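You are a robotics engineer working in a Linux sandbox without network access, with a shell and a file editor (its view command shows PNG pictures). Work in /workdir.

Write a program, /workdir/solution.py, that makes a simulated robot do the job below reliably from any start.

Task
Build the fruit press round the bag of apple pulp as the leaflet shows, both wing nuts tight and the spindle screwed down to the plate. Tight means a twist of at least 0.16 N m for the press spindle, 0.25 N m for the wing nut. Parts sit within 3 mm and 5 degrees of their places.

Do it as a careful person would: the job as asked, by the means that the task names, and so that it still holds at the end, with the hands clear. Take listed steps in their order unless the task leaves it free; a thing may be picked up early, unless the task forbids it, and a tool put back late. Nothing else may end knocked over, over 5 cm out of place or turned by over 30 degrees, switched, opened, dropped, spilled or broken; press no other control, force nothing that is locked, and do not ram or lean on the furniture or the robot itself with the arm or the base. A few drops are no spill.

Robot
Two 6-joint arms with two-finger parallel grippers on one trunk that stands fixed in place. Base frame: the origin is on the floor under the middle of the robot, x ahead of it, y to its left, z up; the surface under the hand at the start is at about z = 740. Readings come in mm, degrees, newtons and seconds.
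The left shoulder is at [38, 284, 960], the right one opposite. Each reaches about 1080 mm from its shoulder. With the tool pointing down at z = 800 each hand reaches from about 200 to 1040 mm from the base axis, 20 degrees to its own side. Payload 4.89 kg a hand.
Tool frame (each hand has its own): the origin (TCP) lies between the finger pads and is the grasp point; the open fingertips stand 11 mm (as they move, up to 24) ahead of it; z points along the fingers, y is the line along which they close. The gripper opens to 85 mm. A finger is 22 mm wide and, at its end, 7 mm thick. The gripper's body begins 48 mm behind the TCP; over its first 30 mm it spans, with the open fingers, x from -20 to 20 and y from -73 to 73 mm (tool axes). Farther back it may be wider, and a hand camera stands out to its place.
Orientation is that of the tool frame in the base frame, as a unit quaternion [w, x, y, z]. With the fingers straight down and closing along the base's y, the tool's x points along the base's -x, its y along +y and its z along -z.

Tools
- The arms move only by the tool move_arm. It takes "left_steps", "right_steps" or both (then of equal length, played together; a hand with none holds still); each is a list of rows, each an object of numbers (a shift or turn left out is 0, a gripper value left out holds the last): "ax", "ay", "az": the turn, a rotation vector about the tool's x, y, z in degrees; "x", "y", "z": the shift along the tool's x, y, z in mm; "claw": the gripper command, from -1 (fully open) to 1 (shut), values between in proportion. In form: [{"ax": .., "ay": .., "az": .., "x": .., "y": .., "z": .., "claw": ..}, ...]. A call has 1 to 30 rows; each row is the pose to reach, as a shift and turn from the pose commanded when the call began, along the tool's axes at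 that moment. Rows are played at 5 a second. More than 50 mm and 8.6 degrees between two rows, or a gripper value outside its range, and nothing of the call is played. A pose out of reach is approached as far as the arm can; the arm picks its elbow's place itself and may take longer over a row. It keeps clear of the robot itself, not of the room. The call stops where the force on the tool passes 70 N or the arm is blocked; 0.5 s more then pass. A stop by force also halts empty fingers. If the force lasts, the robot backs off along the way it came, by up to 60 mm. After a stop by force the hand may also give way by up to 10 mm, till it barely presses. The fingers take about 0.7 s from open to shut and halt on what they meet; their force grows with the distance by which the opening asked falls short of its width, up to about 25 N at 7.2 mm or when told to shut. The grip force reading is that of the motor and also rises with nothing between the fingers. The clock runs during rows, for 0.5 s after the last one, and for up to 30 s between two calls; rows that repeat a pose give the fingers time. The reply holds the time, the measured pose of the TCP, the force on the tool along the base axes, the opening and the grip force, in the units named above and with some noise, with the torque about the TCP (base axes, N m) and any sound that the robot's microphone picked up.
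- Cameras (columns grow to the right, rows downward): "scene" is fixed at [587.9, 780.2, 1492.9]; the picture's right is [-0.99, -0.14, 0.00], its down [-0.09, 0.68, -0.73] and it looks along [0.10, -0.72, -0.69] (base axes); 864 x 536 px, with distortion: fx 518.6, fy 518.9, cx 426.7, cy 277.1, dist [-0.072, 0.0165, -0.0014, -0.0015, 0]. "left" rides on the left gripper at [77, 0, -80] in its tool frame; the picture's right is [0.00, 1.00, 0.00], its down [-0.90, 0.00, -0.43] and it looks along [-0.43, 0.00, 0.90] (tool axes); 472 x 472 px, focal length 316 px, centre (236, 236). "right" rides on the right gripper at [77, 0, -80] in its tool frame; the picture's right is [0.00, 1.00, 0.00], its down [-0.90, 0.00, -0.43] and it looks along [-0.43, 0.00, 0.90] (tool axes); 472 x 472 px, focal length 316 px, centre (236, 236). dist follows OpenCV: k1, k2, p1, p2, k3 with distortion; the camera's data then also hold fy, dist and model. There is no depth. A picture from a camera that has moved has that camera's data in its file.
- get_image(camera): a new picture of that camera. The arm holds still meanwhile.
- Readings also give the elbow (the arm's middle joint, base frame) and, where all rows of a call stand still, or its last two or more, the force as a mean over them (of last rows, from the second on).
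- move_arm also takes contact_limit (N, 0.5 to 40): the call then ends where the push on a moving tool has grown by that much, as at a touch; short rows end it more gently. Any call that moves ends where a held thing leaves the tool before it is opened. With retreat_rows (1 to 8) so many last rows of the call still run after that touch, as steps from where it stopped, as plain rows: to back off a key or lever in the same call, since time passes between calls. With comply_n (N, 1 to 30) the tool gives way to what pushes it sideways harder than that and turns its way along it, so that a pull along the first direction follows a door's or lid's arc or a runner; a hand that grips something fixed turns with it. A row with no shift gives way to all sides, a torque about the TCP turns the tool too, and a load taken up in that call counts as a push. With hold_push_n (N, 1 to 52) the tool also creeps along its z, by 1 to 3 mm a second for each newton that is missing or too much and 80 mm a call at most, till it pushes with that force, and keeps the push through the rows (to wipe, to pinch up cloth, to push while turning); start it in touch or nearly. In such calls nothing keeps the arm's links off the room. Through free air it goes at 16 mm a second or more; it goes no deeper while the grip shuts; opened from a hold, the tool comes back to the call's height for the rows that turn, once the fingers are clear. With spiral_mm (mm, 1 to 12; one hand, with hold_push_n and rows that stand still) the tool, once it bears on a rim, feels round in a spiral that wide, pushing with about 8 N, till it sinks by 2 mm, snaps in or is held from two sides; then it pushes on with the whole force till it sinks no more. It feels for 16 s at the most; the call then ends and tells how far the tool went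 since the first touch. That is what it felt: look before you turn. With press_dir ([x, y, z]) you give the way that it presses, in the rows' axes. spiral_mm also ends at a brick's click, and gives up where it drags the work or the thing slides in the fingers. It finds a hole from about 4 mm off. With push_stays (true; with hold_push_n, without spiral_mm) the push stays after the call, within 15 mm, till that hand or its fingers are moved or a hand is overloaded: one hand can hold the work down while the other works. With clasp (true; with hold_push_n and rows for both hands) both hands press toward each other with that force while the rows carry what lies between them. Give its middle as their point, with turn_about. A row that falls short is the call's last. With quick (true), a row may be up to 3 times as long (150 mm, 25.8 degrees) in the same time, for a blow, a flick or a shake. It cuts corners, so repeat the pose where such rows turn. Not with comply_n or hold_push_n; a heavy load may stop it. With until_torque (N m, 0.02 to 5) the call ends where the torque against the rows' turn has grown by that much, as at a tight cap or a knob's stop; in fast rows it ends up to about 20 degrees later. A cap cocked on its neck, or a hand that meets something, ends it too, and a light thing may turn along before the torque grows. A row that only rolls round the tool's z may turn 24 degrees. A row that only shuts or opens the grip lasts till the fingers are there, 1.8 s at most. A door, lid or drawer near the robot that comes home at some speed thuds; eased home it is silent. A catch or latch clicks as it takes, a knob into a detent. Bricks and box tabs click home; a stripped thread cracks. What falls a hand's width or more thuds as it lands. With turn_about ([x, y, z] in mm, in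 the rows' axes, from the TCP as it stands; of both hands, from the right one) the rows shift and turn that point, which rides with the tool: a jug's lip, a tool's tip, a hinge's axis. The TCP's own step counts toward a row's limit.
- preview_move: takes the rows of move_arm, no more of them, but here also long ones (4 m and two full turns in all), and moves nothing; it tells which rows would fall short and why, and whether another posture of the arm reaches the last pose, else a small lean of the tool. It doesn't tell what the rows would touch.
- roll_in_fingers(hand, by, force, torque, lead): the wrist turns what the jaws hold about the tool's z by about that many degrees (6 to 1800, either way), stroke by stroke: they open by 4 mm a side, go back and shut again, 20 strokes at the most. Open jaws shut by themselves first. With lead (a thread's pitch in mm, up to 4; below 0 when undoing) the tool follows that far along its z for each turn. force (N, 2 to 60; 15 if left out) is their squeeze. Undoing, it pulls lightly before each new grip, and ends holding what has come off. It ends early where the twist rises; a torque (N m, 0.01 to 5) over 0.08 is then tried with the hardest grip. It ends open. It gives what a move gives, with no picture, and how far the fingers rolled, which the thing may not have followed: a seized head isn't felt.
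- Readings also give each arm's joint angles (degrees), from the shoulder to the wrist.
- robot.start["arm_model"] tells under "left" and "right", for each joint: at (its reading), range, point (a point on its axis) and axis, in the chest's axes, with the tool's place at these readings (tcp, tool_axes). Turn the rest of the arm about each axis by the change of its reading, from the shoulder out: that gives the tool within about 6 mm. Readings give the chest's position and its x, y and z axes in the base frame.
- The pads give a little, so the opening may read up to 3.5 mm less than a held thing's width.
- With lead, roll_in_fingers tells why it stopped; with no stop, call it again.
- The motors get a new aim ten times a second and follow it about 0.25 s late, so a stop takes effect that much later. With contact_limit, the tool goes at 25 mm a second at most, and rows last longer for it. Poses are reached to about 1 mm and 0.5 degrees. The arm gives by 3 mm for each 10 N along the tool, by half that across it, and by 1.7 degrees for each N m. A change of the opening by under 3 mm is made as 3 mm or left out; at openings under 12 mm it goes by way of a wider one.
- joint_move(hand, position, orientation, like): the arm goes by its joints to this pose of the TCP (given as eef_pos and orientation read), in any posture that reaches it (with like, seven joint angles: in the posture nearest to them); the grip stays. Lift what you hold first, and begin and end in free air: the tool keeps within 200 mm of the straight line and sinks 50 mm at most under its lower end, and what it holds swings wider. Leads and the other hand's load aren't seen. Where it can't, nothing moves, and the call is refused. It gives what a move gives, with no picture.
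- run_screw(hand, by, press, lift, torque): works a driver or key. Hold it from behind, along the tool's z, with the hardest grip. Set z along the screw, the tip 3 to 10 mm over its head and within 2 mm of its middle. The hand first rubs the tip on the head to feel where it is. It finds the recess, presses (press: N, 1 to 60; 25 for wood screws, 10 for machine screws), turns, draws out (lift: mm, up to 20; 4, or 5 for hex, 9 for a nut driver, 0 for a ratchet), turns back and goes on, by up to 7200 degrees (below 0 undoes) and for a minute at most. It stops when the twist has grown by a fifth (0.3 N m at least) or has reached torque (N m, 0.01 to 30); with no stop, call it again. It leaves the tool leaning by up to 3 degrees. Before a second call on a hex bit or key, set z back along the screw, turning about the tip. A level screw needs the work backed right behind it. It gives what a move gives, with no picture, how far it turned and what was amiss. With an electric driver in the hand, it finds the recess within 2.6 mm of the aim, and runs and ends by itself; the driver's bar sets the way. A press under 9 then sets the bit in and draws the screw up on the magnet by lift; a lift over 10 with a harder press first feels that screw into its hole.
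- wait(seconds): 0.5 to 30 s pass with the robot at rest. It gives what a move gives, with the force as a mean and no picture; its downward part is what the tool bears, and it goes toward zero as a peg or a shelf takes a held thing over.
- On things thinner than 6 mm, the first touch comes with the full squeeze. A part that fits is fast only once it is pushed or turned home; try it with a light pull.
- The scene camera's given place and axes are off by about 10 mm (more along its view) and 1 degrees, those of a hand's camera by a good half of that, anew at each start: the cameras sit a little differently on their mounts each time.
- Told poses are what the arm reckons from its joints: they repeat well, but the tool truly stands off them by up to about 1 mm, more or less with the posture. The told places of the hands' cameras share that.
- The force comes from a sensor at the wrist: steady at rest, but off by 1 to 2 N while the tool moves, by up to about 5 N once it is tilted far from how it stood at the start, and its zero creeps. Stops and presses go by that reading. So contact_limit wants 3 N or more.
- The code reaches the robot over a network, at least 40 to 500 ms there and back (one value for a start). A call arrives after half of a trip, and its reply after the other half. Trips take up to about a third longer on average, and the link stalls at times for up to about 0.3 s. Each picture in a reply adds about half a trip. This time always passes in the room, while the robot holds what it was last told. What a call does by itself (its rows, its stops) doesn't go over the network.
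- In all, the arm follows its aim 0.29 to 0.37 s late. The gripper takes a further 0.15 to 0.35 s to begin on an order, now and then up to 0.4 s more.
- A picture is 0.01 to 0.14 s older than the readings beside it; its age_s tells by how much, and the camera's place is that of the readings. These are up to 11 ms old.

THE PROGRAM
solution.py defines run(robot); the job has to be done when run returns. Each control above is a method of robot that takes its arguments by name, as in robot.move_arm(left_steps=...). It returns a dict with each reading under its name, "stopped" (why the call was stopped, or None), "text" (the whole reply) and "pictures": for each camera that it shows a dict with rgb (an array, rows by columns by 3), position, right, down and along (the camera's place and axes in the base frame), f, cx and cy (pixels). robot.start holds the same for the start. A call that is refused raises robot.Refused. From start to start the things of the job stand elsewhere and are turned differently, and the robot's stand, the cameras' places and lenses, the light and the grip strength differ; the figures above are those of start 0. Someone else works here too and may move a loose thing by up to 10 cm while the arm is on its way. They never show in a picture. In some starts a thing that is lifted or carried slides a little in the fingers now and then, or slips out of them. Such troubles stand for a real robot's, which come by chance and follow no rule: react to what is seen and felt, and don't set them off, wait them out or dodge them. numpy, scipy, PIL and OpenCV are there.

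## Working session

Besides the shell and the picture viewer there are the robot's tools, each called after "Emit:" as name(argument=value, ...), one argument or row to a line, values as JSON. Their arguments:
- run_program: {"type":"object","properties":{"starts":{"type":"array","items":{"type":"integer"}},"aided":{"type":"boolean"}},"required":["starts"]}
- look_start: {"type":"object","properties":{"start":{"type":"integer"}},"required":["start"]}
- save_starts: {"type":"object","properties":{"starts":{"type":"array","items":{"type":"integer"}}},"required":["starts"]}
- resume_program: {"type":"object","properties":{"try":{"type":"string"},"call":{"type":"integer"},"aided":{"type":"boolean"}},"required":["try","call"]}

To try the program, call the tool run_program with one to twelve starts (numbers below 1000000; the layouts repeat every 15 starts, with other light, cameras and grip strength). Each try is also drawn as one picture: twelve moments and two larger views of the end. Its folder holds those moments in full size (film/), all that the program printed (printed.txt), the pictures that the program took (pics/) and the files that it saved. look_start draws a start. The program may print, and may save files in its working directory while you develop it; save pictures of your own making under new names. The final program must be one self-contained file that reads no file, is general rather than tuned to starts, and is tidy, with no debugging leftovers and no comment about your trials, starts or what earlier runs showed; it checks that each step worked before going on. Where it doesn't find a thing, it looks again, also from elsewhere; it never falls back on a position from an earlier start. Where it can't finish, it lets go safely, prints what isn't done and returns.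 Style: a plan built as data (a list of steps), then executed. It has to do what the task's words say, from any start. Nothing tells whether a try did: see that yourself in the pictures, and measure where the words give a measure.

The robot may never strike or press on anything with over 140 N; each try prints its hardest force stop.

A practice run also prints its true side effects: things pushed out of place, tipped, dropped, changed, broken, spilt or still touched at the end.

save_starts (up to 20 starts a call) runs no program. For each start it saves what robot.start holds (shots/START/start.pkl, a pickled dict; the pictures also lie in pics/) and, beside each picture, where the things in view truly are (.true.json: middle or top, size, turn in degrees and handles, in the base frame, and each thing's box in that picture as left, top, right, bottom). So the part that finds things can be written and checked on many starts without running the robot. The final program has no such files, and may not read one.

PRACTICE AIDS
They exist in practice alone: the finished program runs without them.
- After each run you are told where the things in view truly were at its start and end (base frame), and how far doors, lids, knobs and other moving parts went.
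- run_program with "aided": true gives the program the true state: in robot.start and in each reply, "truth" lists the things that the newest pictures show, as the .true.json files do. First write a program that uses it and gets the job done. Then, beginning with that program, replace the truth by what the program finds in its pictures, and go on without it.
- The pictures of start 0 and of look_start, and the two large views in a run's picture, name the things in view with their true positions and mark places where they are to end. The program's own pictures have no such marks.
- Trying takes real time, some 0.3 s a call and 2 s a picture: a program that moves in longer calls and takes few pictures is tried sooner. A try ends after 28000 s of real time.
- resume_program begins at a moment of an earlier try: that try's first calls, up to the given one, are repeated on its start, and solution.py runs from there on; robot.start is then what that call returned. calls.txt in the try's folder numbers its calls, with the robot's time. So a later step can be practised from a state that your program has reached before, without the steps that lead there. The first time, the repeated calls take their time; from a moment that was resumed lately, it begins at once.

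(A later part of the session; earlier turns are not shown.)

```bash
cd /workdir/dev; cat p6_arm.py; sed -n 1,260p p7_job.py
```

```text
# ---------------------------------------------------------------- the arms

class Arm:
    """One arm with its gripper and camera, commanded by poses in the base frame."""

    def __init__(self, robot, hand):
        self.robot, self.hand = robot, hand
        self.mount = self.tint = None
        self.part = self.held = self.grasp = self.origin = self.lost = None
        self.read(robot.start)
        self.aim = self.pose

    def read(self, reply):
        w, *xyz = reply[f"{self.hand}_orientation"]
        self.pose = shift(*reply[f"{self.hand}_eef_pos"])
        self.pose[:3, :3] = Rotation.from_quat([*xyz, w]).as_matrix()
        self.force = np.array(reply.get(f"{self.hand}_mean force", reply[f"{self.hand}_force"]), float)
        self.twist = reply[f"{self.hand}_wrist_torque"][2]
        self.opening = reply[f"{self.hand}_opening"]
        self.stopped = reply.get("stopped")
        DEV.reply(self, reply)  #dev

    def send(self, rows, end, **options):
        """Play rows that end at this pose; tells whether they ran to their end."""
        self.read(self.robot.move_arm(**{f"{self.hand}_steps": rows}, **options))
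        self.aim = self.pose if self.stopped or "hold_push_n" in options else end
        if self.part:
            self.part.pose = self.pose @ self.held
            if self.opening < self.grasp.width - 5.5:
                self.lost, self.part = self.part, None
                raise Trouble(f"the {self.lost.kind} has left the fingers")
        return not self.stopped

    def play(self, poses, opening=None, **options):
        while poses:
            count = sum(1 for _ in itertools.takewhile(lambda pose: gap(self.aim, pose)[1] < 170, poses[:30]))
            changes = [inverse(self.aim) @ pose for pose in poses[:count]]
            rows = [dict(zip(("x", "y", "z", "ax", "ay", "az"), np.r_[change[:3, 3], rotvec(change)].round(3).tolist())) for change in changes]
            if opening is not None:
                rows[0]["claw"] = claw(opening)
            if not self.send(rows, poses[count - 1], **options):
                return False
            poses = poses[count:]
        return True

    def line(self, goal, step=15, **options):
        return self.play(between(self.aim, goal, step, 5) + [goal], **options)

    def move(self, poses, opening=None):
        """Go through free air."""
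        distance, angle = gap(self.aim, self.pose)
        if distance > 1.5 or angle > 1:
            self.aim = self.pose
        rows = between(self.aim, poses[0], 25) + [row for a, b in zip(poses, poses[1:] + poses[-1:]) for row in between(a, b, 48, 8.4)]
        arrived = self.play(rows, opening)
        distance, angle = gap(self.pose, poses[-1])
        if not arrived or distance > 8 or angle > 4:
            DEV.log("   MOVE FAILED", arrived, distance, angle, self.stopped, self.pose[:3, 3], poses[-1][:3, 3], self.force, self.opening)  #dev
            raise Trouble(f"the {self.hand} arm did not get where it was sent")

    def place(self, goal):
        """Go the short way through free air to a pose, and correct what the joints say is left."""
        self.move(between(self.aim, goal, 12, 4))
        for _ in range(2):
            distance, angle = gap(self.pose, goal)
            if distance > 1.1 or angle > 0.6:
                self.aim = self.pose
                self.play([goal, goal])

    def grip(self, opening):
        self.send([{"claw": claw(opening)}], self.aim)

    def roll(self, angle, sink=0.0, step=20.0, **options):
        """Turn about the fingers' axis, clockwise as seen from the wrist, and follow along it."""
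        if abs(self.rolled + angle) > MAX_ROLL:
            raise Trouble(f"the {self.hand} wrist cannot roll so far")
        shares = np.linspace(0, 1, int(np.clip(np.ceil(abs(angle) / step), 1, 30)) + 1)[1:].tolist()
        rows = [{"az": angle * share, "z": sink * share} for share in shares]
        return self.send(rows, self.aim @ shift(z=sink) @ turn(Z * angle), **options)

    def rest(self):
        self.read(self.robot.wait(seconds=0.5))

    def steady_twist(self, count=4):
        """The twist about the vertical, as a mean of several readings."""
        readings = []
        for _ in range(count):
            self.rest()
            readings.append(self.twist)
        return float(np.mean(readings))

    @property
    def rolled(self):
        """How far the wrist stands clockwise of its middle."""
        return float(solve_arm(self.hand, self.aim)[0][5] * ROLL_SENSE[self.hand])

    def points(self, opening=None):
        opening = self.opening if opening is None else opening
        return tool_points(opening, self.part.kind, self.held) if self.part else tool_points(opening)

    def snap(self):
        shot = self.robot.get_image(camera=self.hand)["pictures"][self.hand]
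        shot = DEV.snap(self)  #dev:replace
        return shot

    def develop(self, shot):
        """A picture with the camera's true pose, the fingers masked out."""
        told = shift(*shot["position"])
        told[:3, :3] = Rotation.from_matrix(np.stack([shot["right"], shot["down"], shot["along"]], 1)).as_matrix()
        picture = Picture(shot["rgb"], told @ inverse(CAMERA_MOUNT) @ self.mount, shot["f"], (shot["cx"], shot["cy"]), self.tint)
        mask_gripper(picture, self.mount, self.opening)
        return picture

    def picture(self):
        return self.develop(self.snap())


def claw(opening):
    return float(np.clip(1 - 2 * opening / 85, -1, 1))


def mirrored(hand, pose):
    return MIRROR[hand] @ pose @ MIRROR[hand]


def parking(hand):
    return mirrored(hand, shift(520, 560, 1080) @ pointing())


def survey_poses(hand, number):
    """Tool poses from which one hand sees its half of the table; each round has others."""
    poses = []
    aside, spin, height = [(0, 0, 1060), (-100, -50, 1045), (-50, -110, 1050)][number]
    for radius, yaw, tilt, sides in ((0, 0, 5, (690, 470, 250, 30)), (790, 75, 0, (60, 260, 480, 700)), (885, 150, 12, (700, 480, 260, 60))):
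        for y in np.clip(np.add(sides, aside), 0, None):
            x = ARM_FOOT[0] + np.sqrt(radius ** 2 - (y - ARM_FOOT[1]) ** 2) if radius else 660 + aside / 2
            swing = np.degrees(np.arctan2(y - ARM_FOOT[1], x - ARM_FOOT[0])) if radius else 0
            poses.append(mirrored(hand, shift(x, y, height) @ turn(Z * swing) @ turn(-Y * tilt) @ pointing(yaw + spin)))
    return [pose for pose in poses if joints_for(hand, pose) is not None]


# ---------------------------------------------------------------- the job

KINDS = ("pan", "hoop", "plate", "bag", "beam", "spindle", "stave", "nut")
NEAR_REACHES = (7, 5, 3, 2, 1.5)
PECKS = np.vstack([np.zeros(3), 1.3 * heading(np.array([0, 180, 60, 240, 120, 300]))])


def refit(pictures, group, others, frame, freedom, wanted, margin=0.04, guesses=()):
    """Where a group of parts really is: the change of its pose, and the share of its edges found there.

    Where that share is less than wanted, the fit starts anew from the guesses and from places all round;
    what it finds there has to be better by the margin.
    """
    model = model_of(group, others, frame)
    free = np.flatnonzero(np.array(freedom[:3]) > 1)
    offsets = [np.zeros(6)] + [np.eye(6)[k] * size for k in free for size in (4, -4)]
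    if freedom[5] >= 20:
        offsets += [np.eye(6)[5] * spin for spin in (20, -20, 45, -45, 70, -70, 90)]
    best, best_share = frame, 0.0
    for offset, guess in itertools.product(offsets, [frame, *guesses]):
        pose, share = fit_edges(pictures, model, nudge(guess, offset), freedom, NEAR_REACHES)
        if share > best_share + margin or share > best_share and best_share < 0.35:
            best, best_share = pose, share
        if best_share >= wanted:
            break
    return best @ inverse(frame), best_share


class Builder:
    """Carries out the steps, and keeps track of what is where."""

    def __init__(self, robot):
        self.arms = {hand: Arm(robot, hand) for hand in HANDS}
        self.scene = Scene()
        self.just_looked = False

    # ------------------------------------------------------------ getting about

    def travel(self, arm, goal, opening=None):
        way = self.scene.room(arm.part), arm.hand, arm.aim, goal, arm.points(max(arm.opening, opening or 0))
        arm.move((low_route(*way, self.scene.inland) or route(*way, 35)) if arm.part else route(*way, 45), opening)

    def park(self, arm):
        if gap(arm.pose, parking(arm.hand))[0] > 20:
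            self.travel(arm, parking(arm.hand))

    def use(self, hand):
        """This hand's arm, once the other one is out of its way."""
        for other in self.arms.values():
            if other.hand != hand:
                self.park(other)
        return self.arms[hand]

    # ------------------------------------------------------------ looking

    def pictures_from_above(self, hand, number):
        arm, shots = self.use(hand), []
        for pose in survey_poses(hand, number):
            self.travel(arm, pose)
            if arm.opening < 84:
                arm.grip(85)
            shots.append(arm.snap())
        if arm.mount is None:
            mount, share = find_mount(shots)
            DEV.log("mount", hand, share)  #dev
            if share < 0.3:
                raise Trouble(f"the {hand} camera does not show its fingers where they should be")
            arm.mount = mount
            arm.tint = table_tint([arm.develop(shot) for shot in shots])
        return [arm.develop(shot) for shot in shots]

    def survey(self):
        """Find every part on the table; look from elsewhere while one is missing."""
        scene, pictures = self.scene, []
        for number in range(3):
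            for hand in sorted(HANDS, key=lambda hand: -gap(self.arms[hand].pose, parking(hand))[0]):
                pictures += self.pictures_from_above(hand, number)
            survey = Survey(pictures)
            if scene.seated:
                scene.move_press(survey.find_press(scene.press))
            else:
                scene.pan = next(iter(survey.find("pan", 1, [])), None)
            if scene.pan is None:
                continue
            scene.table, scene.loose, missing = survey.table, [], []
            for kind in KINDS[1:]:
                seats = [seat for seat in SEATS if seat.kind == kind and seat not in scene.seated]
                found = survey.find(kind, len(seats), scene.parts) if seats else []
                scene.loose += found
                if len(found) < len(seats) and not self.find_at_seat(survey, seats[0]):
                    missing.append(kind)
            if number == 2 and scene.fixtures is not None:
                scene.loose += filter(None, (survey.search(kind, scene.parts, scene.fixtures) for kind in missing))
            scene.clutter = survey.clutter(scene.parts)
            DEV.survey(self, missing, pictures)  #dev
            if not missing:
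                break
        if scene.pan is None:
            raise Trouble("the pan is not to be seen")
        if scene.fixtures is None:
            scene.fixtures = scene.clutter
        self.just_looked = True

    def find_at_seat(self, survey, seat):
        """Whether the part that was last on its way lies in its seat or near it."""
        scene = self.scene
        if seat is not next(seat for seat in SEATS if seat not in scene.seated):
            return False
        part = survey.find_near(Part(seat.kind, scene.pan.pose @ seat.pose), scene.parts)
        if part:
            scene.loose.append(part)
            self.accept(part, seat)
        return part is not None

    def accept(self, part, seat):
        """Count a part as seated if it has been seen to sit true, and tell so; else it stays a loose part."""
        scene = self.scene
        place = scene.pan.pose @ seat.pose
        offset = min((inverse(place @ twin) @ part.pose for twin in HANDLING[part.kind].twins[:4]), key=lean_of)
        aside, above = np.split(middle_of(part)[:3, 3] - middle_of(Part(part.kind, place))[:3, 3], [2])
        askew = abs(wrap(yaw_of(offset), 180)) if len(HANDLING[part.kind].twins) <= 4 else 0
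        DEV.log("   accept?", aside, above, lean_of(offset), askew)  #dev
        if norm(aside) < HANDLING[part.kind].aside and abs(above[0]) < 4 and max(lean_of(offset), askew) < 4.5:
            part.pose = place @ turn(Z * yaw_of(offset) * (part.kind in THREADS))
            scene.loose.remove(part)
            scene.seated[seat] = part
        return seat in scene.seated

    def check_seat(self, arm, part, seat):
        """Look whether a part that was just let go sits true; if it seems not to, measure the press anew and look again."""
        place = self.scene.pan.pose @ seat.pose
        part.pose = place @ turn(Z * yaw_of(inverse(place) @ part.pose) * (part.kind in THREADS))
        freedom = (2, 2, 1, 1, 1, 3) if part.kind in ("stave", "hoop", "beam") else (2, 2, 0.5, 0, 0, 3)
        self.look_at(arm, part, freedom)
        if not self.accept(part, seat):
            self.measure_press(arm)
            self.look_at(arm, part, freedom)
            self.accept(part, seat)

    def look_at(self, arm, part, freedom=(4, 4, 0.7, 0.3, 0.3, 6)):
        """Measure a part from near by."""
        picture = arm.picture()
        change, share = refit([picture], [part], self.scene.parts, middle_of(part), freedom, 0.6 if freedom[5] < 20 else 0.75)
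        DEV.look("part", self, arm, picture, [part], change, share)  #dev
        if share < 0.4:
            raise Trouble(f"the {part.kind} is not where it should be")
        part.pose = change @ part.pose

    def look_at_press(self, arm, picture, guides=("pan",), pivot=None):
        """Measure where the press is, which may have swung about a pivot.

        Its turn is taken from the picture only while the sockets or both posts show.
        """
        scene = self.scene
        group, frame = [part for part in scene.press if part.kind in guides], scene.pan.pose @ shift(z=100)
        spin = 2 if arm.part is None and guides == ("pan",) or arm.part and arm.part.kind in ("bag", "stave") else 0
        swung = [] if pivot is None else [shift(*pivot) @ turn(Z * angle) @ shift(*-pivot) @ frame for angle in (5, -5, 10, -10, 15, -15, 20, -20)]
        change, share = refit([picture], group, scene.parts, frame, (3, 3, 0.7, 0, 0, spin), 0.6, 0.15, swung)
        DEV.look("press", self, arm, picture, group, change, share)  #dev
        if share < (0.4 if swung else 0.3):
            raise Trouble("the press is not where it was")
        found = change @ scene.pan.pose
        scene.move_press(stand(*found[:2, 3], TABLE, yaw_of(found)))

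    def measure_press(self, arm):
        self.travel(arm, view_of_press(self.scene.room(), arm.hand, self.scene.pan.pose), 85)
        picture = arm.picture()
        self.look_at_press(arm, picture)
        return picture

    def look_in_hand(self, arm, picture):
        """Measure how the part sits in the fingers: as it was taken, unless it has clearly slid down or swung."""
        part = arm.part
        tool = picture.pose @ inverse(arm.mount)
        part.pose = tool @ arm.held
        frame = stand(*carry(tool, 14 * Z), yaw_of(tool @ turn(Z * 90)) - 90)
        model = model_of([part], (), frame)
        edges = model(carry(inverse(frame), picture.eye))
        droop = 3 if part.kind == "hoop" else 0
        reaches = NEAR_REACHES if part.kind in ("bag", "hoop", "spindle") else NEAR_REACHES[2:]
        plain, best_share = fit_edges([picture], model, frame, (0.7, 0.3, 0.5 * (part.kind == "bag"), droop, 0, 1.5), reaches)
        best, lead = plain, 0.3
        swings = (0, -2.5, 2.5, -5, 5) if part.kind == "spindle" and tool[2, 2] > -0.7 else (0,)
        for slide, swing in itertools.product((0, 4, 7, 10, 14), swings):
            freedom = (0.3 * (swing != 0), 0.3, 2 * (slide > 0), droop, abs(swing), 1.5)
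            pose, share = fit_edges([picture], model, nudge(frame, [0, 0, -slide, 0, swing, 0]), freedom, reaches)
            if (slide == 0 or frame[2, 3] - pose[2, 3] > 2.5) and (margin := fits_better(picture, edges, pose, plain)) > lead:
                best, best_share, lead = pose, share, margin
        DEV.look("hand", self, arm, picture, [part], best @ inverse(frame), best_share)  #dev
        if best_share > 0.3:
            part.pose = best @ inverse(frame) @ part.pose
            arm.held = inverse(tool) @ part.pose

    # ------------------------------------------------------------ taking and putting

    def close_on(self, arm, tool, grasp):
        """Slide the open fingers in and shut them; they must meet nothing on the way, and then the right width."""
        back = arm.aim
        arm.place(tool @ shift(z=-38) if gap(back, tool)[0] > 40 else back)
        if arm.line(tool, 5, contact_limit=5) or gap(arm.pose, tool)[0] < 2.5:
            arm.grip(0)
            DEV.log("   gripped", arm.opening, "of", grasp.width, "at", (inverse(tool) @ arm.pose)[:3, 3], "F", arm.force)  #dev
            if abs(arm.opening - grasp.width) < 4.5:
                return
            arm.grip(grasp.opening)
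        arm.line(back)
        raise Trouble("the fingers did not get their hold")

    def take(self, arm, part, grasp):
        tool = taken_at(part, grasp) @ grasp.pose
        self.travel(arm, backed_off(tool), grasp.opening)
        for _ in range(3):
            self.look_at(arm, part)
            planned, tool = tool, taken_at(part, grasp) @ grasp.pose
            if joints_for(arm.hand, tool) is None or joints_for(arm.hand, backed_off(tool)) is None:
                raise Trouble(f"the {part.kind} has moved out of reach")
            if gap(planned, tool)[0] < 3 and gap(planned, tool)[1] < 4:
                break
            arm.move([backed_off(tool)])
        self.close_on(arm, tool, grasp)
        slip = (inverse(arm.pose) @ tool)[:3, 3]
        arm.part, arm.grasp, arm.origin = part, grasp, taken_at(part, grasp)
        arm.held = shift(slip[0], 0, slip[2]) @ inverse(tool) @ arm.origin
        if not arm.line(drawn_out(self.scene.room(part), Part(part.kind, arm.origin), arm.aim), 8):
            raise Trouble(f"the {part.kind} does not come free")

    def let_go(self, arm, opening):
        arm.part = None
        arm.grip(opening)
        arm.line(backed_off(arm.aim, True), 10)

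    def tool_for(self, arm, goal, exact):
        """The tool pose that brings the held part to the goal; unless exact, at any turn about its upright axis."""
        spin = 0 if exact else yaw_of(arm.grasp.pose @ arm.held)
        return goal @ turn(Z * spin) @ inverse(arm.held)

    def lower(self, arm, tool, home):
        """Go down till the part bears on something, and nudge it again while it gives; tells how far short of the pose it is."""
        for _ in range(3):
            before = arm.pose[2, 3]
            arm.line(shift(z=-4) @ tool, 2.5, contact_limit=4)
            short = arm.pose[2, 3] - tool[2, 3]
            DEV.log("   lowered", arm.pose[:3, 3] - tool[:3, 3], bool(arm.stopped), "F", arm.force)  #dev
            if short < min(home, 2.5) or before - arm.pose[2, 3] < 1.2:
                break
        return short

    def feel_in(self, arm, tool, home):
        """Press lightly and circle till the part sinks; tells how far short of the pose it is."""
        for _ in range(3):
            before = arm.pose[2, 3]
            arm.send([{}] * 3, arm.aim, hold_push_n=8, spiral_mm=3, press_dir=(-arm.aim[2, :3]).tolist())
            short = arm.pose[2, 3] - tool[2, 3]
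            DEV.log("   felt", arm.pose[:3, 3] - tool[:3, 3], "F", arm.force)  #dev
            if short < home or before - arm.pose[2, 3] < 3:
                break
        return short
```

```bash
cd /workdir/dev; sed -n 260,560p p7_job.py; cat exp.py; cat devhook.py; cat build.py
```

```text
    def set_down(self, arm, goal):
        """Put the held part on the table."""
        part = arm.part
        over = max(SET_DOWN, HANDLING[part.kind].lift)
        self.travel(arm, shift(z=over) @ self.tool_for(arm, goal, False))
        self.look_in_hand(arm, arm.picture())
        tool = self.tool_for(arm, goal, False)
        arm.place(shift(z=over) @ tool)
        if self.lower(arm, tool, 16) > 16:
            if goal is not arm.origin:
                raise Trouble(f"something is in the way of the {part.kind}")
            if part.kind == "spindle":
                self.feel_in(arm, tool, 16)
        self.let_go(arm, arm.grasp.opening)
        offset = inverse(goal) @ part.pose
        part.pose = goal @ stand(*offset[:2, 3], 0, yaw_of(offset))

    def caught(self, arm, hanging):
        """Give the part a little turn under a light push; tells whether its thread then holds it against a light pull."""
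        upright = arm.aim[2, 2] < -0.8
        arm.line(shift(z=-1.0 if upright else -0.6) @ arm.aim)
        axis = shift(*arm.part.pose[:3, 3])
        arm.play([axis @ turn(Z * -angle) @ inverse(axis) @ arm.aim for angle in np.arange(4, THREADS[arm.part.kind].catch + 1, 4)])
        step = 1.2 if upright else 0.7
        for _ in range(5):
            arm.play([shift(z=step) @ arm.aim] * 3)
            DEV.log("   pull", hanging - arm.force[2])  #dev
            if hanging - arm.force[2] > 2:
                arm.play([shift(z=-step) @ arm.aim])
                return True
        return False

    def insert(self, arm, leg):
        """Put the held part into its seat: look, lower it, and where it bears on a rim try again a little aside."""
        scene, kind, handling = self.scene, leg.part.kind, HANDLING[leg.part.kind]
        place = inverse(scene.pan.pose) @ leg.goal

        def tool():
            pose = self.tool_for(arm, scene.pan.pose @ place, len(handling.twins) <= 4)
            if joints_for(arm.hand, shift(z=handling.entry) @ pose) is None:
                raise Trouble(f"the seat of the {kind} is out of reach")
            return pose

        def line_up(height):
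            picture = arm.picture()
            self.look_in_hand(arm, picture)
            if handling.guides:
                self.look_at_press(arm, picture, handling.guides)
            arm.place(shift(z=max(height, arm.aim[2, 3] - tool()[2, 3] - 1)) @ tool())

        def rise(by):
            """Tells whether the part came along, which a caught thread does not."""
            return arm.line(shift(z=by) @ arm.aim, 4, **{"contact_limit": 7} if kind in THREADS else {}) or kind not in THREADS

        self.travel(arm, shift(z=handling.over) @ tool())
        for feeling in (False, True):
            line_up(handling.over)
            if not arm.line(shift(z=handling.entry) @ tool(), 4, contact_limit=4):
                rise(5)
            line_up(handling.entry)
            arm.rest()
            hanging = arm.force[2]
            for aside in PECKS[:1] if feeling and kind not in THREADS else PECKS * (1 + feeling):
                goal = shift(*aside) @ tool()
                if aside.any():
                    arm.place(shift(z=arm.aim[2, 3] - goal[2, 3]) @ goal)
                short = self.lower(arm, goal, handling.home)
                if short > handling.home and (feeling or short < handling.entry - 10):
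                    short = self.feel_in(arm, goal, handling.home)
                if short < handling.home and (kind not in THREADS or self.caught(arm, hanging)):
                    return
                if not rise(max(handling.entry - 1 - arm.aim[2, 3] + goal[2, 3], 3)):
                    return
            rise(max(handling.over - arm.aim[2, 3] + tool()[2, 3], 1))
        raise Trouble(f"the {kind} does not go into its seat")

    def carry_out(self, leg):
        DEV.log("LEG", leg.part.kind, leg.hand, "tilt", round(180 - lean_of(leg.part.pose @ leg.grasp.pose)), "w", leg.grasp.width, leg.part.pose[:3, 3], "->", leg.seat.name if leg.seat else leg.goal[:3, 3])  #dev
        arm, part, self.just_looked = self.use(leg.hand), leg.part, False
        if leg.seat and not HANDLING[part.kind].guides:
            self.measure_press(arm)
        self.take(arm, part, leg.grasp)
        if leg.seat is None:
            return self.set_down(arm, leg.goal)
        self.insert(arm, leg)
        self.let_go(arm, leg.grasp.opening)
        self.check_seat(arm, part, leg.seat)

    # ------------------------------------------------------------ the steps

    def pull_pan(self, goal):
        """Clear away what the pan would meet on its way to this pose or shut in there, and pull it there."""
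        scene = self.scene
        for _ in range(len(scene.loose)):
            leg = leg_out_of_the_way(scene, goal)
            if leg is None:
                break
            self.carry_out(leg)
        if goal is scene.pan.pose:
            return
        way = way_to_pull(scene, goal)
        if way is None:
            raise Trouble("no hand can take hold of the pan")
        arm, grasp = self.use(way[0]), way[1]
        DEV.log("PULL", arm.hand, scene.pan.pose[:3, 3], yaw_of(scene.pan.pose), "->", goal[:3, 3], yaw_of(goal), "w", grasp.width)  #dev
        if scene.seated:
            self.measure_press(arm)
        self.travel(arm, backed_off(scene.pan.pose @ grasp.pose), grasp.opening)
        if not scene.seated:
            self.look_at_press(arm, arm.picture())
        self.close_on(arm, scene.pan.pose @ grasp.pose, grasp)
        held = inverse(arm.pose) @ scene.pan.pose
        arm.play([pose @ grasp.pose for pose in between(scene.pan.pose, goal, 4, 1.5)] + [goal @ grasp.pose])
        moved, pivot = arm.pose @ held, arm.pose[:3, 3]
        DEV.log("   pulled", arm.force, arm.twist, arm.opening)  #dev
        scene.move_press(stand(*moved[:2, 3], TABLE, yaw_of(moved)))
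        self.let_go(arm, grasp.opening)
        if not scene.seated:
            self.look_at_press(arm, arm.picture(), pivot=pivot)

    def bring_pan(self):
        """Pull the pan to where the hands reach all of the press."""
        for _ in range(4):
            goal = handy_place(self.scene)
            there = goal is self.scene.pan.pose
            self.pull_pan(goal)
            if there:
                return
        raise Trouble("the pan does not come within reach")

    def uncover(self, kind):
        """Pull the press away from a part that it shuts in or may hide, or else back within reach."""
        scene = self.scene
        middle = scene.pan.pose[:3, 3]
        places = [middle_of(part)[:3, 3] for part in scene.loose if part.kind == kind] or [middle]
        scene.tried[kind] += 1
        if scene.tried[kind] <= 3:
            self.pull_pan(handy_place(scene, next((place for place in places if norm((place - middle)[:2]) < 210), None)))

    def fit(self, seat):
        """Bring a part into this seat, by way of the table where it has to be taken anew."""
        scene = self.scene
        for _ in range(4):
            if seat in scene.seated:
                return scene.tried.clear()
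            leg = next_leg(scene, seat)
            if leg is None:
                if self.just_looked:
                    self.uncover(seat.kind)
                raise Trouble(f"no {seat.kind} is to be had")
            scene.tried[leg.hand, leg.grasp] += 1
            self.carry_out(leg)
        raise Trouble(f"the {seat.kind} does not get to its seat")

    def screw(self, seat):
        """Turn a nut or the spindle down its thread, half a turn at a time, till it is tight."""
        scene, part, thread = self.scene, self.scene.seated[seat], THREADS[seat.kind]
        grasp = next(grasp for grasp in HANDLING[part.kind].grasps if grasp.cost == 0)
        top = backed_off(part.pose @ grasp.pose, True)
        arm = self.use(min(HANDS, key=lambda hand: (solve_arm(hand, top)[1] > MAX_STRETCH - 3, gap(self.arms[hand].pose, top)[0])))
        self.travel(arm, wound_back(arm.hand, top), thread.opening)
        self.look_at_press(arm, arm.picture(), HANDLING[part.kind].guides)
        axis = scene.pan.pose @ seat.pose
        lowest = (axis @ grasp.pose)[2, 3] - thread.travel
        self.look_at(arm, part, (1, 1, 1.5, 0, 0, 20))
        part.pose = stand(*axis[:2, 3], min(part.pose[2, 3], axis[2, 3]), yaw_of(part.pose))
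        tool = wound_back(arm.hand, part.pose @ grasp.pose)
        arm.place(backed_off(tool, True))
        idle_twist, idle_force = arm.steady_twist(), arm.force
        self.close_on(arm, tool, Grasp(grasp.pose, grasp.width, thread.opening, 0, True))
        for _ in range(int(2 * thread.travel / thread.pitch) + 8):
            begin, rolled = arm.aim, arm.rolled
            left = max(begin[2, 3] - lowest, 0)
            free = arm.roll(90 - rolled, min(thread.pitch * (90 - rolled) / 360, left), 20 if left > 1.2 * thread.pitch else 7, until_torque=0.1)
            DEV.log("   stroke", round(90 - rolled), "free", free, arm.pose[:3, 3], "F", arm.force - idle_force, "M", arm.twist - idle_twist, "w", arm.opening, "roll", arm.rolled)  #dev
            tight = not free and self.tighten(arm, thread.twist, idle_twist, idle_force)
            centre = begin[:3, 3] + 0.07 * (arm.force - idle_force) * [1, 1, 0]
            centre[2] = max(begin[2, 3] - thread.pitch * (arm.rolled - rolled) / 360, lowest)
            part.pose = shift(*centre) @ pointing(yaw_of(arm.aim) + 180) @ inverse(grasp.pose)
            if tight:
                self.let_go(arm, thread.opening)
                self.look_at(arm, part, (1, 1, 2, 0, 0, 20))
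                DEV.log("   tight at", part.pose[2, 3] - axis[2, 3])  #dev
                if part.pose[2, 3] > axis[2, 3] - thread.travel + 4:
                    raise Trouble(f"the {part.kind} binds before it is down")
                return
            arm.grip(thread.opening)
            if thread.rise:
                arm.line(shift(z=thread.rise) @ part.pose @ grasp.pose)
            if arm.rolled > 25:
                arm.roll(-180)
            arm.line(shift(*centre) @ pointing(yaw_of(arm.aim) + 180), 6)
            arm.grip(0)
            if abs(arm.opening - grasp.width) > 6:
                raise Trouble(f"the fingers have lost the {part.kind}")
        raise Trouble(f"the {part.kind} does not get tight")

    def tighten(self, arm, wanted, idle_twist, idle_force):
        """Turn on in small steps while the twist grows and the hand stays centred; tells whether it has reached what is wanted."""
        slack = 0
        while arm.rolled < MAX_ROLL - 10 and slack < 3 and norm((arm.force - idle_force)[:2]) < 11:
            arm.roll(3.5, step=2)
            twist = arm.steady_twist(2) - idle_twist
            DEV.log("   tighten", arm.rolled, "M", twist, "w", arm.opening, "F", arm.force - idle_force)  #dev
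            if twist > wanted and arm.steady_twist() - idle_twist > 0.9 * wanted:
                return True
            slack = slack + 1 if twist < 0.1 else 0
        return False

    def inspect(self):
        """Look at the finished press from above: every part that shows must be in its place."""
        scene = self.scene
        arm = self.use(min(HANDS, key=lambda hand: gap(self.arms[hand].pose, scene.pan.pose)[0]))
        picture = self.measure_press(arm)
        for part in (part for part in scene.seated.values() if part.kind not in ("bag", "stave")):
            change, share = refit([picture], [part], scene.parts, middle_of(part), (2, 2, 1, 0, 0, 20 * (part.kind in THREADS)), 0.5)
            DEV.look("final", self, arm, picture, [part], change, share)  #dev
            if share < 0.25:
                raise Trouble(f"the {part.kind} does not show in its place")

    def free_hands(self):
        """Put back what a hand still holds, open fingers that are shut on the press, and forget where a lost part was."""
        for arm in self.arms.values():
            if arm.part:
                try:
                    self.set_down(arm, arm.origin)
                except Trouble:
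                    if arm.part:
                        arm.line(shift(z=TABLE - carry(arm.aim, arm.points())[:, 2].min()) @ arm.aim, 4, contact_limit=4)
                        self.let_go(arm, arm.grasp.opening)
            elif arm.opening < 45:
                arm.grip(arm.opening + 10)
            if arm.lost in self.scene.loose:
                self.scene.loose.remove(arm.lost)

    def recover(self):
        self.free_hands()
        self.survey()

    def finish(self):
        self.free_hands()
        for arm in self.arms.values():
            self.park(arm)


def wound_back(hand, tool):
    """The tool turned by half turns till the wrist has room for a clockwise stroke."""
    rolled = solve_arm(hand, tool)[0][5] * ROLL_SENSE[hand]
    return tool @ turn(Z * (wrap(rolled + 50, 180) - 50 - rolled))


@dataclass
class Step:
    name: str
    action: object
    arguments: tuple = ()


def steps_for(seat):
    put = Step(f"put {seat.name}", Builder.fit, (seat,))
    return [put, Step(f"tighten {seat.name}", Builder.screw, (seat,))] if seat.kind in THREADS else [put]


PLAN = [Step("find the parts", Builder.survey),
        Step("bring the pan within reach", Builder.bring_pan),
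        *(step for seat in SEATS for step in steps_for(seat)),
        Step("check the finished press", Builder.inspect)]
TRIES = 7


def run(robot):
    builder = Builder(robot)
    plan = list(PLAN)
    plan = DEV.begin(robot, builder, plan)  #dev
    troubles = 0
    while plan and troubles < TRIES:
        try:
            if troubles:
                builder.recover()
            DEV.step(builder, plan)  #dev
            plan[0].action(builder, *plan[0].arguments)
            plan, troubles = plan[1:], 0
        except (Trouble, robot.Refused) as trouble:
            print(f"Trouble at '{plan[0].name}': {trouble}")
            DEV.trouble(trouble)  #dev
            troubles += 1
    try:
        builder.finish()
    except (Trouble, robot.Refused) as trouble:
        print(f"The hands could not be parked: {trouble}")
    print("Not done: " + "; ".join(step.name for step in plan) if plan else "The press is built.")
    print("Not done from: " + plan[0].name if plan else "The press is built.")  #dev:replace


# practice only: let parts go on the way, to exercise the recoveries
_travel = Builder.travel
def _dropping(self, arm, goal, opening=None):
    rng = DEV.__dict__.get('rng') or np.random.default_rng(int(DEV.os.getcwd().split('start')[-1])); DEV.rng = rng
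    DEV.dropped = DEV.__dict__.get('dropped', [])
    caller = DEV.traceback.extract_stack()[-2].name; outer = DEV.traceback.extract_stack()[-3].name
    if arm.part and outer == 'carry_out' and (len(DEV.dropped) < 3 or arm.part.kind == 'spindle') and DEV.dropped.count(arm.part.kind) < 1 + (arm.part.kind == 'stave') and rng.random() < {'stave': 0.03, 'nut': 0.35, 'spindle': 0.9, 'bag': 0.45}.get(arm.part.kind, 0.25):
        way = self.scene.room(arm.part), arm.hand, arm.aim, goal, arm.points(arm.opening)
        poses = low_route(*way, self.scene.inland) or route(*way, 35)
        rows = [row for a, b in zip([arm.aim] + poses, poses) for row in between(a, b, 48, 8.4)]
        k = int(min(len(rows), rng.integers(5, 27))); kind, width = arm.part.kind, arm.opening; DEV.dropped.append(kind)
        arm.play(rows[:max(k - 3, 1)]); arm.lost, arm.part = arm.part, None
        arm.play(rows[max(k - 3, 1):k + 1], min(width + 12, 85))
        DEV.log('INJECTED', kind, 'row', k, 'of', len(rows), arm.pose[:3, 3], 'from pan', norm((arm.pose - self.scene.pan.pose)[:2, 3]))
        raise Trouble(f'the {kind} was let go for practice')
    _travel(self, arm, goal, opening)
Builder.travel = _dropping


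class DEV:
    import pickle, traceback, time, os, json
    file = None; n = 0; t = 0.0; truth = None; calls = 0; robot = None; seen = []
    @classmethod
    def log(c, *a):
        c.file = c.file or open('log.txt', 'w')
        print(f'{c.t:6.0f}', *[np.round(x, 1).tolist() if isinstance(x, np.ndarray) else round(float(x), 2) if isinstance(x, (float, np.floating)) else x for x in a], file=c.file); c.file.flush()
    @classmethod
    def reply(c, arm, r):
        c.t = r['t']; c.calls += 1
        for l in r.get('text', '').split('\n'):
            if not l.startswith(('left_', 'right_', 't:', 'chest', 'left joints', 'right joints')) and 'force on the tool changed' not in l and 'torque grew' not in l and l.strip(): c.log('   TEXT', l[:170])
    @classmethod
    def snap(c, arm):
        r = arm.robot.get_image(camera=arm.hand); c.truth = r.get('truth'); c.seen = (c.seen + [c.truth])[-24:]; c.n += 1; c.shot = r['pictures'][arm.hand]
        return c.shot
    @classmethod
    def true_of(c, part):
        N = {'press pan': 'pan', 'stave': 'stave', 'muslin pulp bag': 'bag', 'steel hoop': 'hoop', 'pressing plate': 'plate', 'cross beam': 'beam', 'wing nut': 'nut', 'press spindle': 'spindle'}
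        T = [t for t in c.truth or [] if N.get(t['name']) == part.kind]
        if not T: return ''
        m = carry(part.pose, {'pan': [0, -10.3, 94], 'stave': [0, 0, 46], 'bag': [0, 0, 33], 'hoop': [0, 0, 8], 'plate': [0, 0, 21.5], 'beam': [0, 0, 11], 'nut': [0, 0, 10], 'spindle': [0, 0, 48.5]}[part.kind])
        t = min(T, key=lambda t: norm(np.array(t['centre']) - m)); e = m - t['centre']
        y = '' if part.kind in ('hoop', 'plate') else f" y{wrap(yaw_of(part.pose) - t['yaw'], 180):.0f}"
        return f"ERR {np.round(e, 1).tolist()}{y} tilt {min(lean_of(part.pose), 180 - lean_of(part.pose)):.1f}/{t['tilt']}"
    @classmethod
    def look(c, tag, b, arm, picture, group, change, share):
        p = group[0]; m = middle_of(p)[:3, 3]; d = carry(change, m) - m; a = rotvec(change)
        if tag == 'hand': R = arm.pose[:3, :3]; d = d @ R; a = a @ R
        c.log(f'   #{c.n} {tag} {p.kind} share {share:.2f} d', d, 'a', a, c.true_of(Part(p.kind, change @ p.pose)))
        c.os.makedirs('looks', exist_ok=True)
        c.pickle.dump(dict(png=cv2.imencode('.png', np.uint8(picture.rgb))[1], pose=picture.pose, focal=picture.focal, centre=picture.centre, tint=picture.tint, mount=arm.mount, opening=arm.opening,
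                           group=[b.scene.parts.index(g) for g in group], parts=[(q.kind, q.pose) for q in b.scene.parts], change=change, share=share, truth=c.truth, hand=arm.hand), open(f'looks/{c.n:03d}_{tag}.pkl', 'wb'))
    @classmethod
    def survey(c, b, missing, pictures):
        if c.t > 200:
            c.os.makedirs('looks', exist_ok=True)
            c.pickle.dump(dict(pics=[dict(png=cv2.imencode('.jpg', np.uint8(p.rgb), [cv2.IMWRITE_JPEG_QUALITY, 97, cv2.IMWRITE_JPEG_SAMPLING_FACTOR, cv2.IMWRITE_JPEG_SAMPLING_FACTOR_444])[1], pose=p.pose, focal=p.focal, centre=p.centre, tint=p.tint, clear=np.packbits(p.clear > 0.5)) for p in pictures[-24:]],
                               parts=[(q.kind, q.pose) for q in b.scene.parts], seated=len(b.scene.seated), truth=c.seen), open(f'looks/{c.n:03d}_survey.pkl', 'wb'))
        c.log('SURVEY missing', missing, 'cpu', c.time.process_time(), *[f'{p.kind[:3]}({m[0]:.0f},{m[1]:.0f},{m[2]:.0f})' for p in b.scene.parts if p not in b.scene.seated.values() for m in [middle_of(p)[:3, 3]]])
    @classmethod
    def step(c, b, plan):
        c.log('STEP', plan[0].name, 'call', c.calls + c.n - 2, 'cpu', round(c.time.process_time()))
        c.os.makedirs('state', exist_ok=True); s = b.scene
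        c.pickle.dump(dict(name=plan[0].name, pan=s.pan and s.pan.pose, seated={SEATS.index(k): p.pose for k, p in s.seated.items()}, loose=[(p.kind, p.pose) for p in s.loose], clutter=s.clutter.astype(np.float16), table=s.table,
                           arms={h: (a.mount, a.tint, a.aim) for h, a in b.arms.items()}), open(f'state/{c.calls + c.n - 2:04d}.pkl', 'wb'))
    @classmethod
    def trouble(c, e):
        c.log('TROUBLE', e, '|', ' < '.join(f.name for f in c.traceback.extract_tb(e.__traceback__)[:0:-1]))
    @classmethod
    def begin(c, robot, b, plan):
        opt = c.json.load(open('/workdir/dev/options.json')) if robot.start['t'] > 0 else {}
        if robot.start['t'] > 0:
            d = c.pickle.load(open(opt['state'], 'rb')); s = b.scene
            s.pan = Part('pan', d['pan']); s.seated = {SEATS[k]: Part(SEATS[k].kind, p) for k, p in d['seated'].items()}; s.loose = [Part(*p) for p in d['loose']]
            s.clutter = d['clutter'].astype(np.float32); s.table = d['table']
            for h, a in b.arms.items(): a.mount, a.tint, a.aim = d['arms'][h]
            plan = plan[[p.name for p in plan].index(d['name']):]
            c.calls += int(opt['state'][-8:-4])
        if opt.get('stop'): plan = plan[:[p.name for p in plan].index(opt['stop'])]
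        return plan
import glob,sys,re,json
dev=len(sys.argv)<2 or sys.argv[1]!='final'
src=''.join(open(f).read() for f in sorted(glob.glob('/workdir/dev/p[0-9]_*.py')))
out=[]
for l in src.split('\n'):
    if l.endswith('#dev:replace'):
        if dev: out[-1]=l
    elif dev or not l.endswith('#dev'): out.append(l)
src='\n'.join(out)
import os
if dev: src+=open('/workdir/dev/devhook.py').read()+(open('/workdir/dev/exp.py').read() if os.path.exists('/workdir/dev/exp.py') else '')
open('/workdir/solution.py','w').write(src); compile(src,'s','exec'); print('built',len(src.split('\n')),'lines','dev' if dev else 'FINAL')
```

```bash
cd /workdir/dev; cat t_smoke.py; for n in 5 11 4 0 2 8; do echo == $n; grep -n "TROUBLE\|Trouble\|built\|Not done\|DROP\|PULL" /tmp/s$n.txt | cut -c1-200 | tail -14; done
```

```text
"""Kinematic stand-in with perception stubbed out: runs the control logic; python t_smoke.py LAYOUT [drop probability]"""
import sys; args=sys.argv[1:]; sys.argv=sys.argv[:1]; exec(open('/workdir/dev/t_plan.py').read().split("if __name__")[0])
import inspect, copy, traceback
rng=np.random.default_rng(int(args[2]) if len(args)>2 else 0); PDROP=float(args[1]) if len(args)>1 else 0
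class DEV:
    t=0
    @staticmethod
    def log(*a):
        if a[0] in ('LEG','PULL'): print(f'{DEV.t:5.0f}',*[np.round(x,0) if isinstance(x,np.ndarray) else x for x in a])
    reply=look=survey=snap=staticmethod(lambda *a:None)
    @staticmethod
    def begin(r,b,plan): r.b=b; return plan
    @staticmethod
    def step(b,plan): pass
    @staticmethod
    def trouble(e): print('   ',' < '.join(f.name for f in traceback.extract_tb(e.__traceback__)[:0:-1]))
def frames(): return {f.function:f.frame.f_locals for f in inspect.stack(0)[::-1]}
RESTS={'nut':[lying(7.5,10,98),np.eye(4)],'spindle':[lying(8,48.5,87,6)],'stave':[lying(5,46),lying(5,46),lying(15,46,roll=90)],'bag':[lying(28.5,33),np.eye(4)]}
class Robot:
    class Refused(Exception): pass
    def __init__(s):
        s.P={'left':shift(519,212,1087)@pointing(),'right':shift(640,-332,1104)@pointing()}; s.o={h:85. for h in HANDS}; s.f=0; s.tw=0; s.turned=0; s.start=s.reply(); s.fallen=None
    def reply(s,stopped=None):
        r={'stopped':stopped,'t':DEV.t}
        for h in HANDS:
            q=Rotation.from_matrix(s.P[h][:3,:3]).as_quat(); r.update({h+'_eef_pos':s.P[h][:3,3].tolist(),h+'_orientation':[q[3],*q[:3]],h+'_force':[0,0,s.f],h+'_wrist_torque':[0,0,s.tw],h+'_opening':s.o[h]})
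        return r
    def wait(s,seconds): DEV.t+=seconds+.3; return s.reply()
    def get_image(s,camera): DEV.t+=.5; return {'pictures':{camera:None}}
    def move_arm(s,left_steps=None,right_steps=None,**o):
        h='left' if left_steps else 'right'; rows=left_steps or right_steps; F=frames(); P0=last=s.P[h]; assert 1<=len(rows)<=30; arm=s.b.arms[h]; stop=None
        for r in rows:
            assert all(isinstance(v,(float,int)) for v in r.values()),r
            P=P0@shift(*[r.get(k,0) for k in 'xyz'])@turn([r.get(k,0) for k in ('ax','ay','az')]); d,a=gap(last,P)
            if d>50 or a>(24 if set(r)<={'az','z'} else 8.6): raise s.Refused(f'row too long {d} {a}')
            if joints_for(h,P,-5) is None: print('   UNREACHABLE',P[:3,3],solve_arm(h,P),list(F)[-5:])
            last=P
            if 'claw' in r:
                w=(1-r['claw'])*42.5
                if w<1: w=F['close_on']['grasp'].width if 'close_on' in F else F['screw']['grasp'].width
                s.o[h]=w; s.tw=0
        DEV.t+=.2*len(rows)+.8; s.P[h]=last; s.f=-5 if 'caught' in F else 0
        if 'until_torque' in o and F['screw']['left']<.01: stop='torque'
        if 'tighten' in F: s.tw+=.15
        if arm.part and 'travel' in F and arm.part.kind in RESTS and rng.random()<PDROP*(0.3 if arm.part.kind=='stave' else 2) and s.o[h]>0:
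            s.o[h]=0; sc=s.b.scene; p=arm.part; room=sc.room(p); src=p.pose[:2,3]
            for _ in range(500):
                u=rng.uniform(0,1); xy=src*(1-u)+last[:2,3]*u+rng.normal(0,35,2); pose=stand(*xy,TABLE,rng.uniform(0,360))@RESTS[p.kind][rng.integers(len(RESTS[p.kind]))]; pts=carry(pose,skin_of(p.kind,5))
                if room.heights[cells_of(pts)].max()==0 and sc.table[cells_of(pts)].all(): break
            s.fallen=p,pose; print('DROP',p.kind,xy.round(),round(lean_of(pose)))
        return s.reply(stop)
def survey(self):
    if self.scene.pan is None: self.scene=scene_of(int(args[0]))
    for hand in HANDS:
        arm=self.use(hand)
        for pose in survey_poses(hand,0):
            self.travel(arm,pose)
            if arm.opening<84: arm.grip(85)
    if R.fallen: self.scene.loose.append(Part(R.fallen[0].kind,R.fallen[1])); R.fallen=None
    self.scene.loose=[Part(p.kind,p.pose) for p in self.scene.loose]; self.just_looked=True
Builder.survey=survey; PLAN[0].action=survey; Arm.picture=lambda s:None; Builder.look_in_hand=lambda *a:None
import lib; lib.DEV=DEV; lib.refit=lambda *a,**k:(np.eye(4),1.0)
R=Robot(); t=time.time(); run(R); print('robot time',round(DEV.t),'cpu',round(time.time()-t))
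== 5
5:Trouble at 'put the bag in the pan': the bag has left the fingers
20:DROP nut [ 739. -161.] 98
21:Trouble at 'put wing nut 1 on its post': the nut has left the fingers
24:DROP nut [699. -26.] 98
25:Trouble at 'put wing nut 1 on its post': the nut has left the fingers
29:Trouble at 'put wing nut 2 on its post': no nut is to be had
31:Trouble at 'put wing nut 2 on its post': no nut is to be had
33:Trouble at 'put wing nut 2 on its post': no nut is to be had
35:Trouble at 'put wing nut 2 on its post': no nut is to be had
37:Trouble at 'put wing nut 2 on its post': no nut is to be had
39:Trouble at 'put wing nut 2 on its post': no nut is to be had
41:Trouble at 'put wing nut 2 on its post': no nut is to be had
43:Not done: put wing nut 2 on its post; tighten wing nut 2 on its post; put the spindle in the beam; tighten the spindle in the beam; check the finished press
44:Not done from: put wing nut 2 on its post
== 11
24:DROP nut [ 869. -185.] 0
25:Trouble at 'put wing nut 1 on its post': the nut has left the fingers
28:DROP nut [808. -50.] 0
29:Trouble at 'put wing nut 1 on its post': the nut has left the fingers
33:Trouble at 'put wing nut 2 on its post': no nut is to be had
35: 1186 PULL left [790. 132. 740.] 80.00831430321118 -> [790. 182. 740.] 80.00831430321118 w 26
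36:Trouble at 'put wing nut 2 on its post': no nut is to be had
38:Trouble at 'put wing nut 2 on its post': no nut is to be had
40:Trouble at 'put wing nut 2 on its post': no nut is to be had
42:Trouble at 'put wing nut 2 on its post': no nut is to be had
44:Trouble at 'put wing nut 2 on its post': no nut is to be had
46:Trouble at 'put wing nut 2 on its post': no nut is to be had
48:Not done: put wing nut 2 on its post; tighten wing nut 2 on its post; put the spindle in the beam; tighten the spindle in the beam; check the finished press
49:Not done from: put wing nut 2 on its post
== 4
21:  645 PULL left [801. 114. 740.] 92.07402039246948 -> [761.  84. 740.] 92.07402039246948 w 9
22:Trouble at 'put stave 8 in its socket': no stave is to be had
32:DROP nut [743. -62.] 98
33:Trouble at 'put wing nut 2 on its post': the nut has left the fingers
36:DROP nut [797. -94.] 98
37:Trouble at 'put wing nut 2 on its post': the nut has left the fingers
39: 1303 PULL left [761.  84. 740.] 92.07402039246948 -> [701. 114. 740.] 92.07402039246948 w 9
40:Trouble at 'put wing nut 2 on its post': no nut is to be had
42:Trouble at 'put wing nut 2 on its post': no nut is to be had
44:Trouble at 'put wing nut 2 on its post': no nut is to be had
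46:Trouble at 'put wing nut 2 on its post': no nut is to be had
48:Trouble at 'put wing nut 2 on its post': no nut is to be had
50:Not done: put wing nut 2 on its post; tighten wing nut 2 on its post; put the spindle in the beam; tighten the spindle in the beam; check the finished press
51:Not done from: put wing nut 2 on its post
== 0
46:DROP nut [794.  77.] 0
47:Trouble at 'put wing nut 2 on its post': the nut has left the fingers
52:DROP spindle [796. -98.] 87
53:Trouble at 'put the spindle in the beam': the spindle has left the fingers
56:DROP spindle [833. 137.] 87
57:Trouble at 'put the spindle in the beam': the spindle has left the fingers
61:DROP spindle [830. -44.] 87
62:Trouble at 'put the spindle in the beam': the spindle has left the fingers
64:Trouble at 'put the spindle in the beam': there is no place within reach for the pan
66:Trouble at 'put the spindle in the beam': there is no place within reach for the pan
68:Trouble at 'put the spindle in the beam': there is no place within reach for the pan
70:Trouble at 'put the spindle in the beam': no spindle is to be had
72:Not done: put the spindle in the beam; tighten the spindle in the beam; check the finished press
73:Not done from: put the spindle in the beam
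== 2
1:   77 PULL left [870. 142. 740.] -27.279818789724132 -> [770. 162. 740.] -27.279818789724132 w 16
3:DROP bag [826.   8.] 0
4:Trouble at 'put the bag in the pan': the bag has left the fingers
23:DROP spindle [945. -56.] 87
24:Trouble at 'put the spindle in the beam': the spindle has left the fingers
28:DROP spindle [758.  91.] 87
29:Trouble at 'put the spindle in the beam': the spindle has left the fingers
31:Trouble at 'put the spindle in the beam': there is no place within reach for the pan
33:Trouble at 'put the spindle in the beam': there is no place within reach for the pan
35:Trouble at 'put the spindle in the beam': there is no place within reach for the pan
37:Trouble at 'put the spindle in the beam': no spindle is to be had
39:Trouble at 'put the spindle in the beam': no spindle is to be had
41:Not done: put the spindle in the beam; tighten the spindle in the beam; check the finished press
42:Not done from: put the spindle in the beam
== 8
2:  102 PULL left [829. -27. 740.] 91.00553938808385 -> [729. -17. 740.] 81.00553938808385 w 16
6:DROP stave [882. 148.] 90
7:Trouble at 'put stave 2 in its socket': the stave has left the fingers
22:DROP nut [ 931. -355.] 0
23:Trouble at 'put wing nut 2 on its post': the nut has left the fingers
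26:DROP nut [ 781. -231.] 0
27:Trouble at 'put wing nut 2 on its post': the nut has left the fingers
32:DROP spindle [ 823. -157.] 87
33:Trouble at 'put the spindle in the beam': the spindle has left the fingers
36:Trouble at 'tighten the spindle in the beam': there is no free way for the arm
38:The press is built.
39:The press is built.
```

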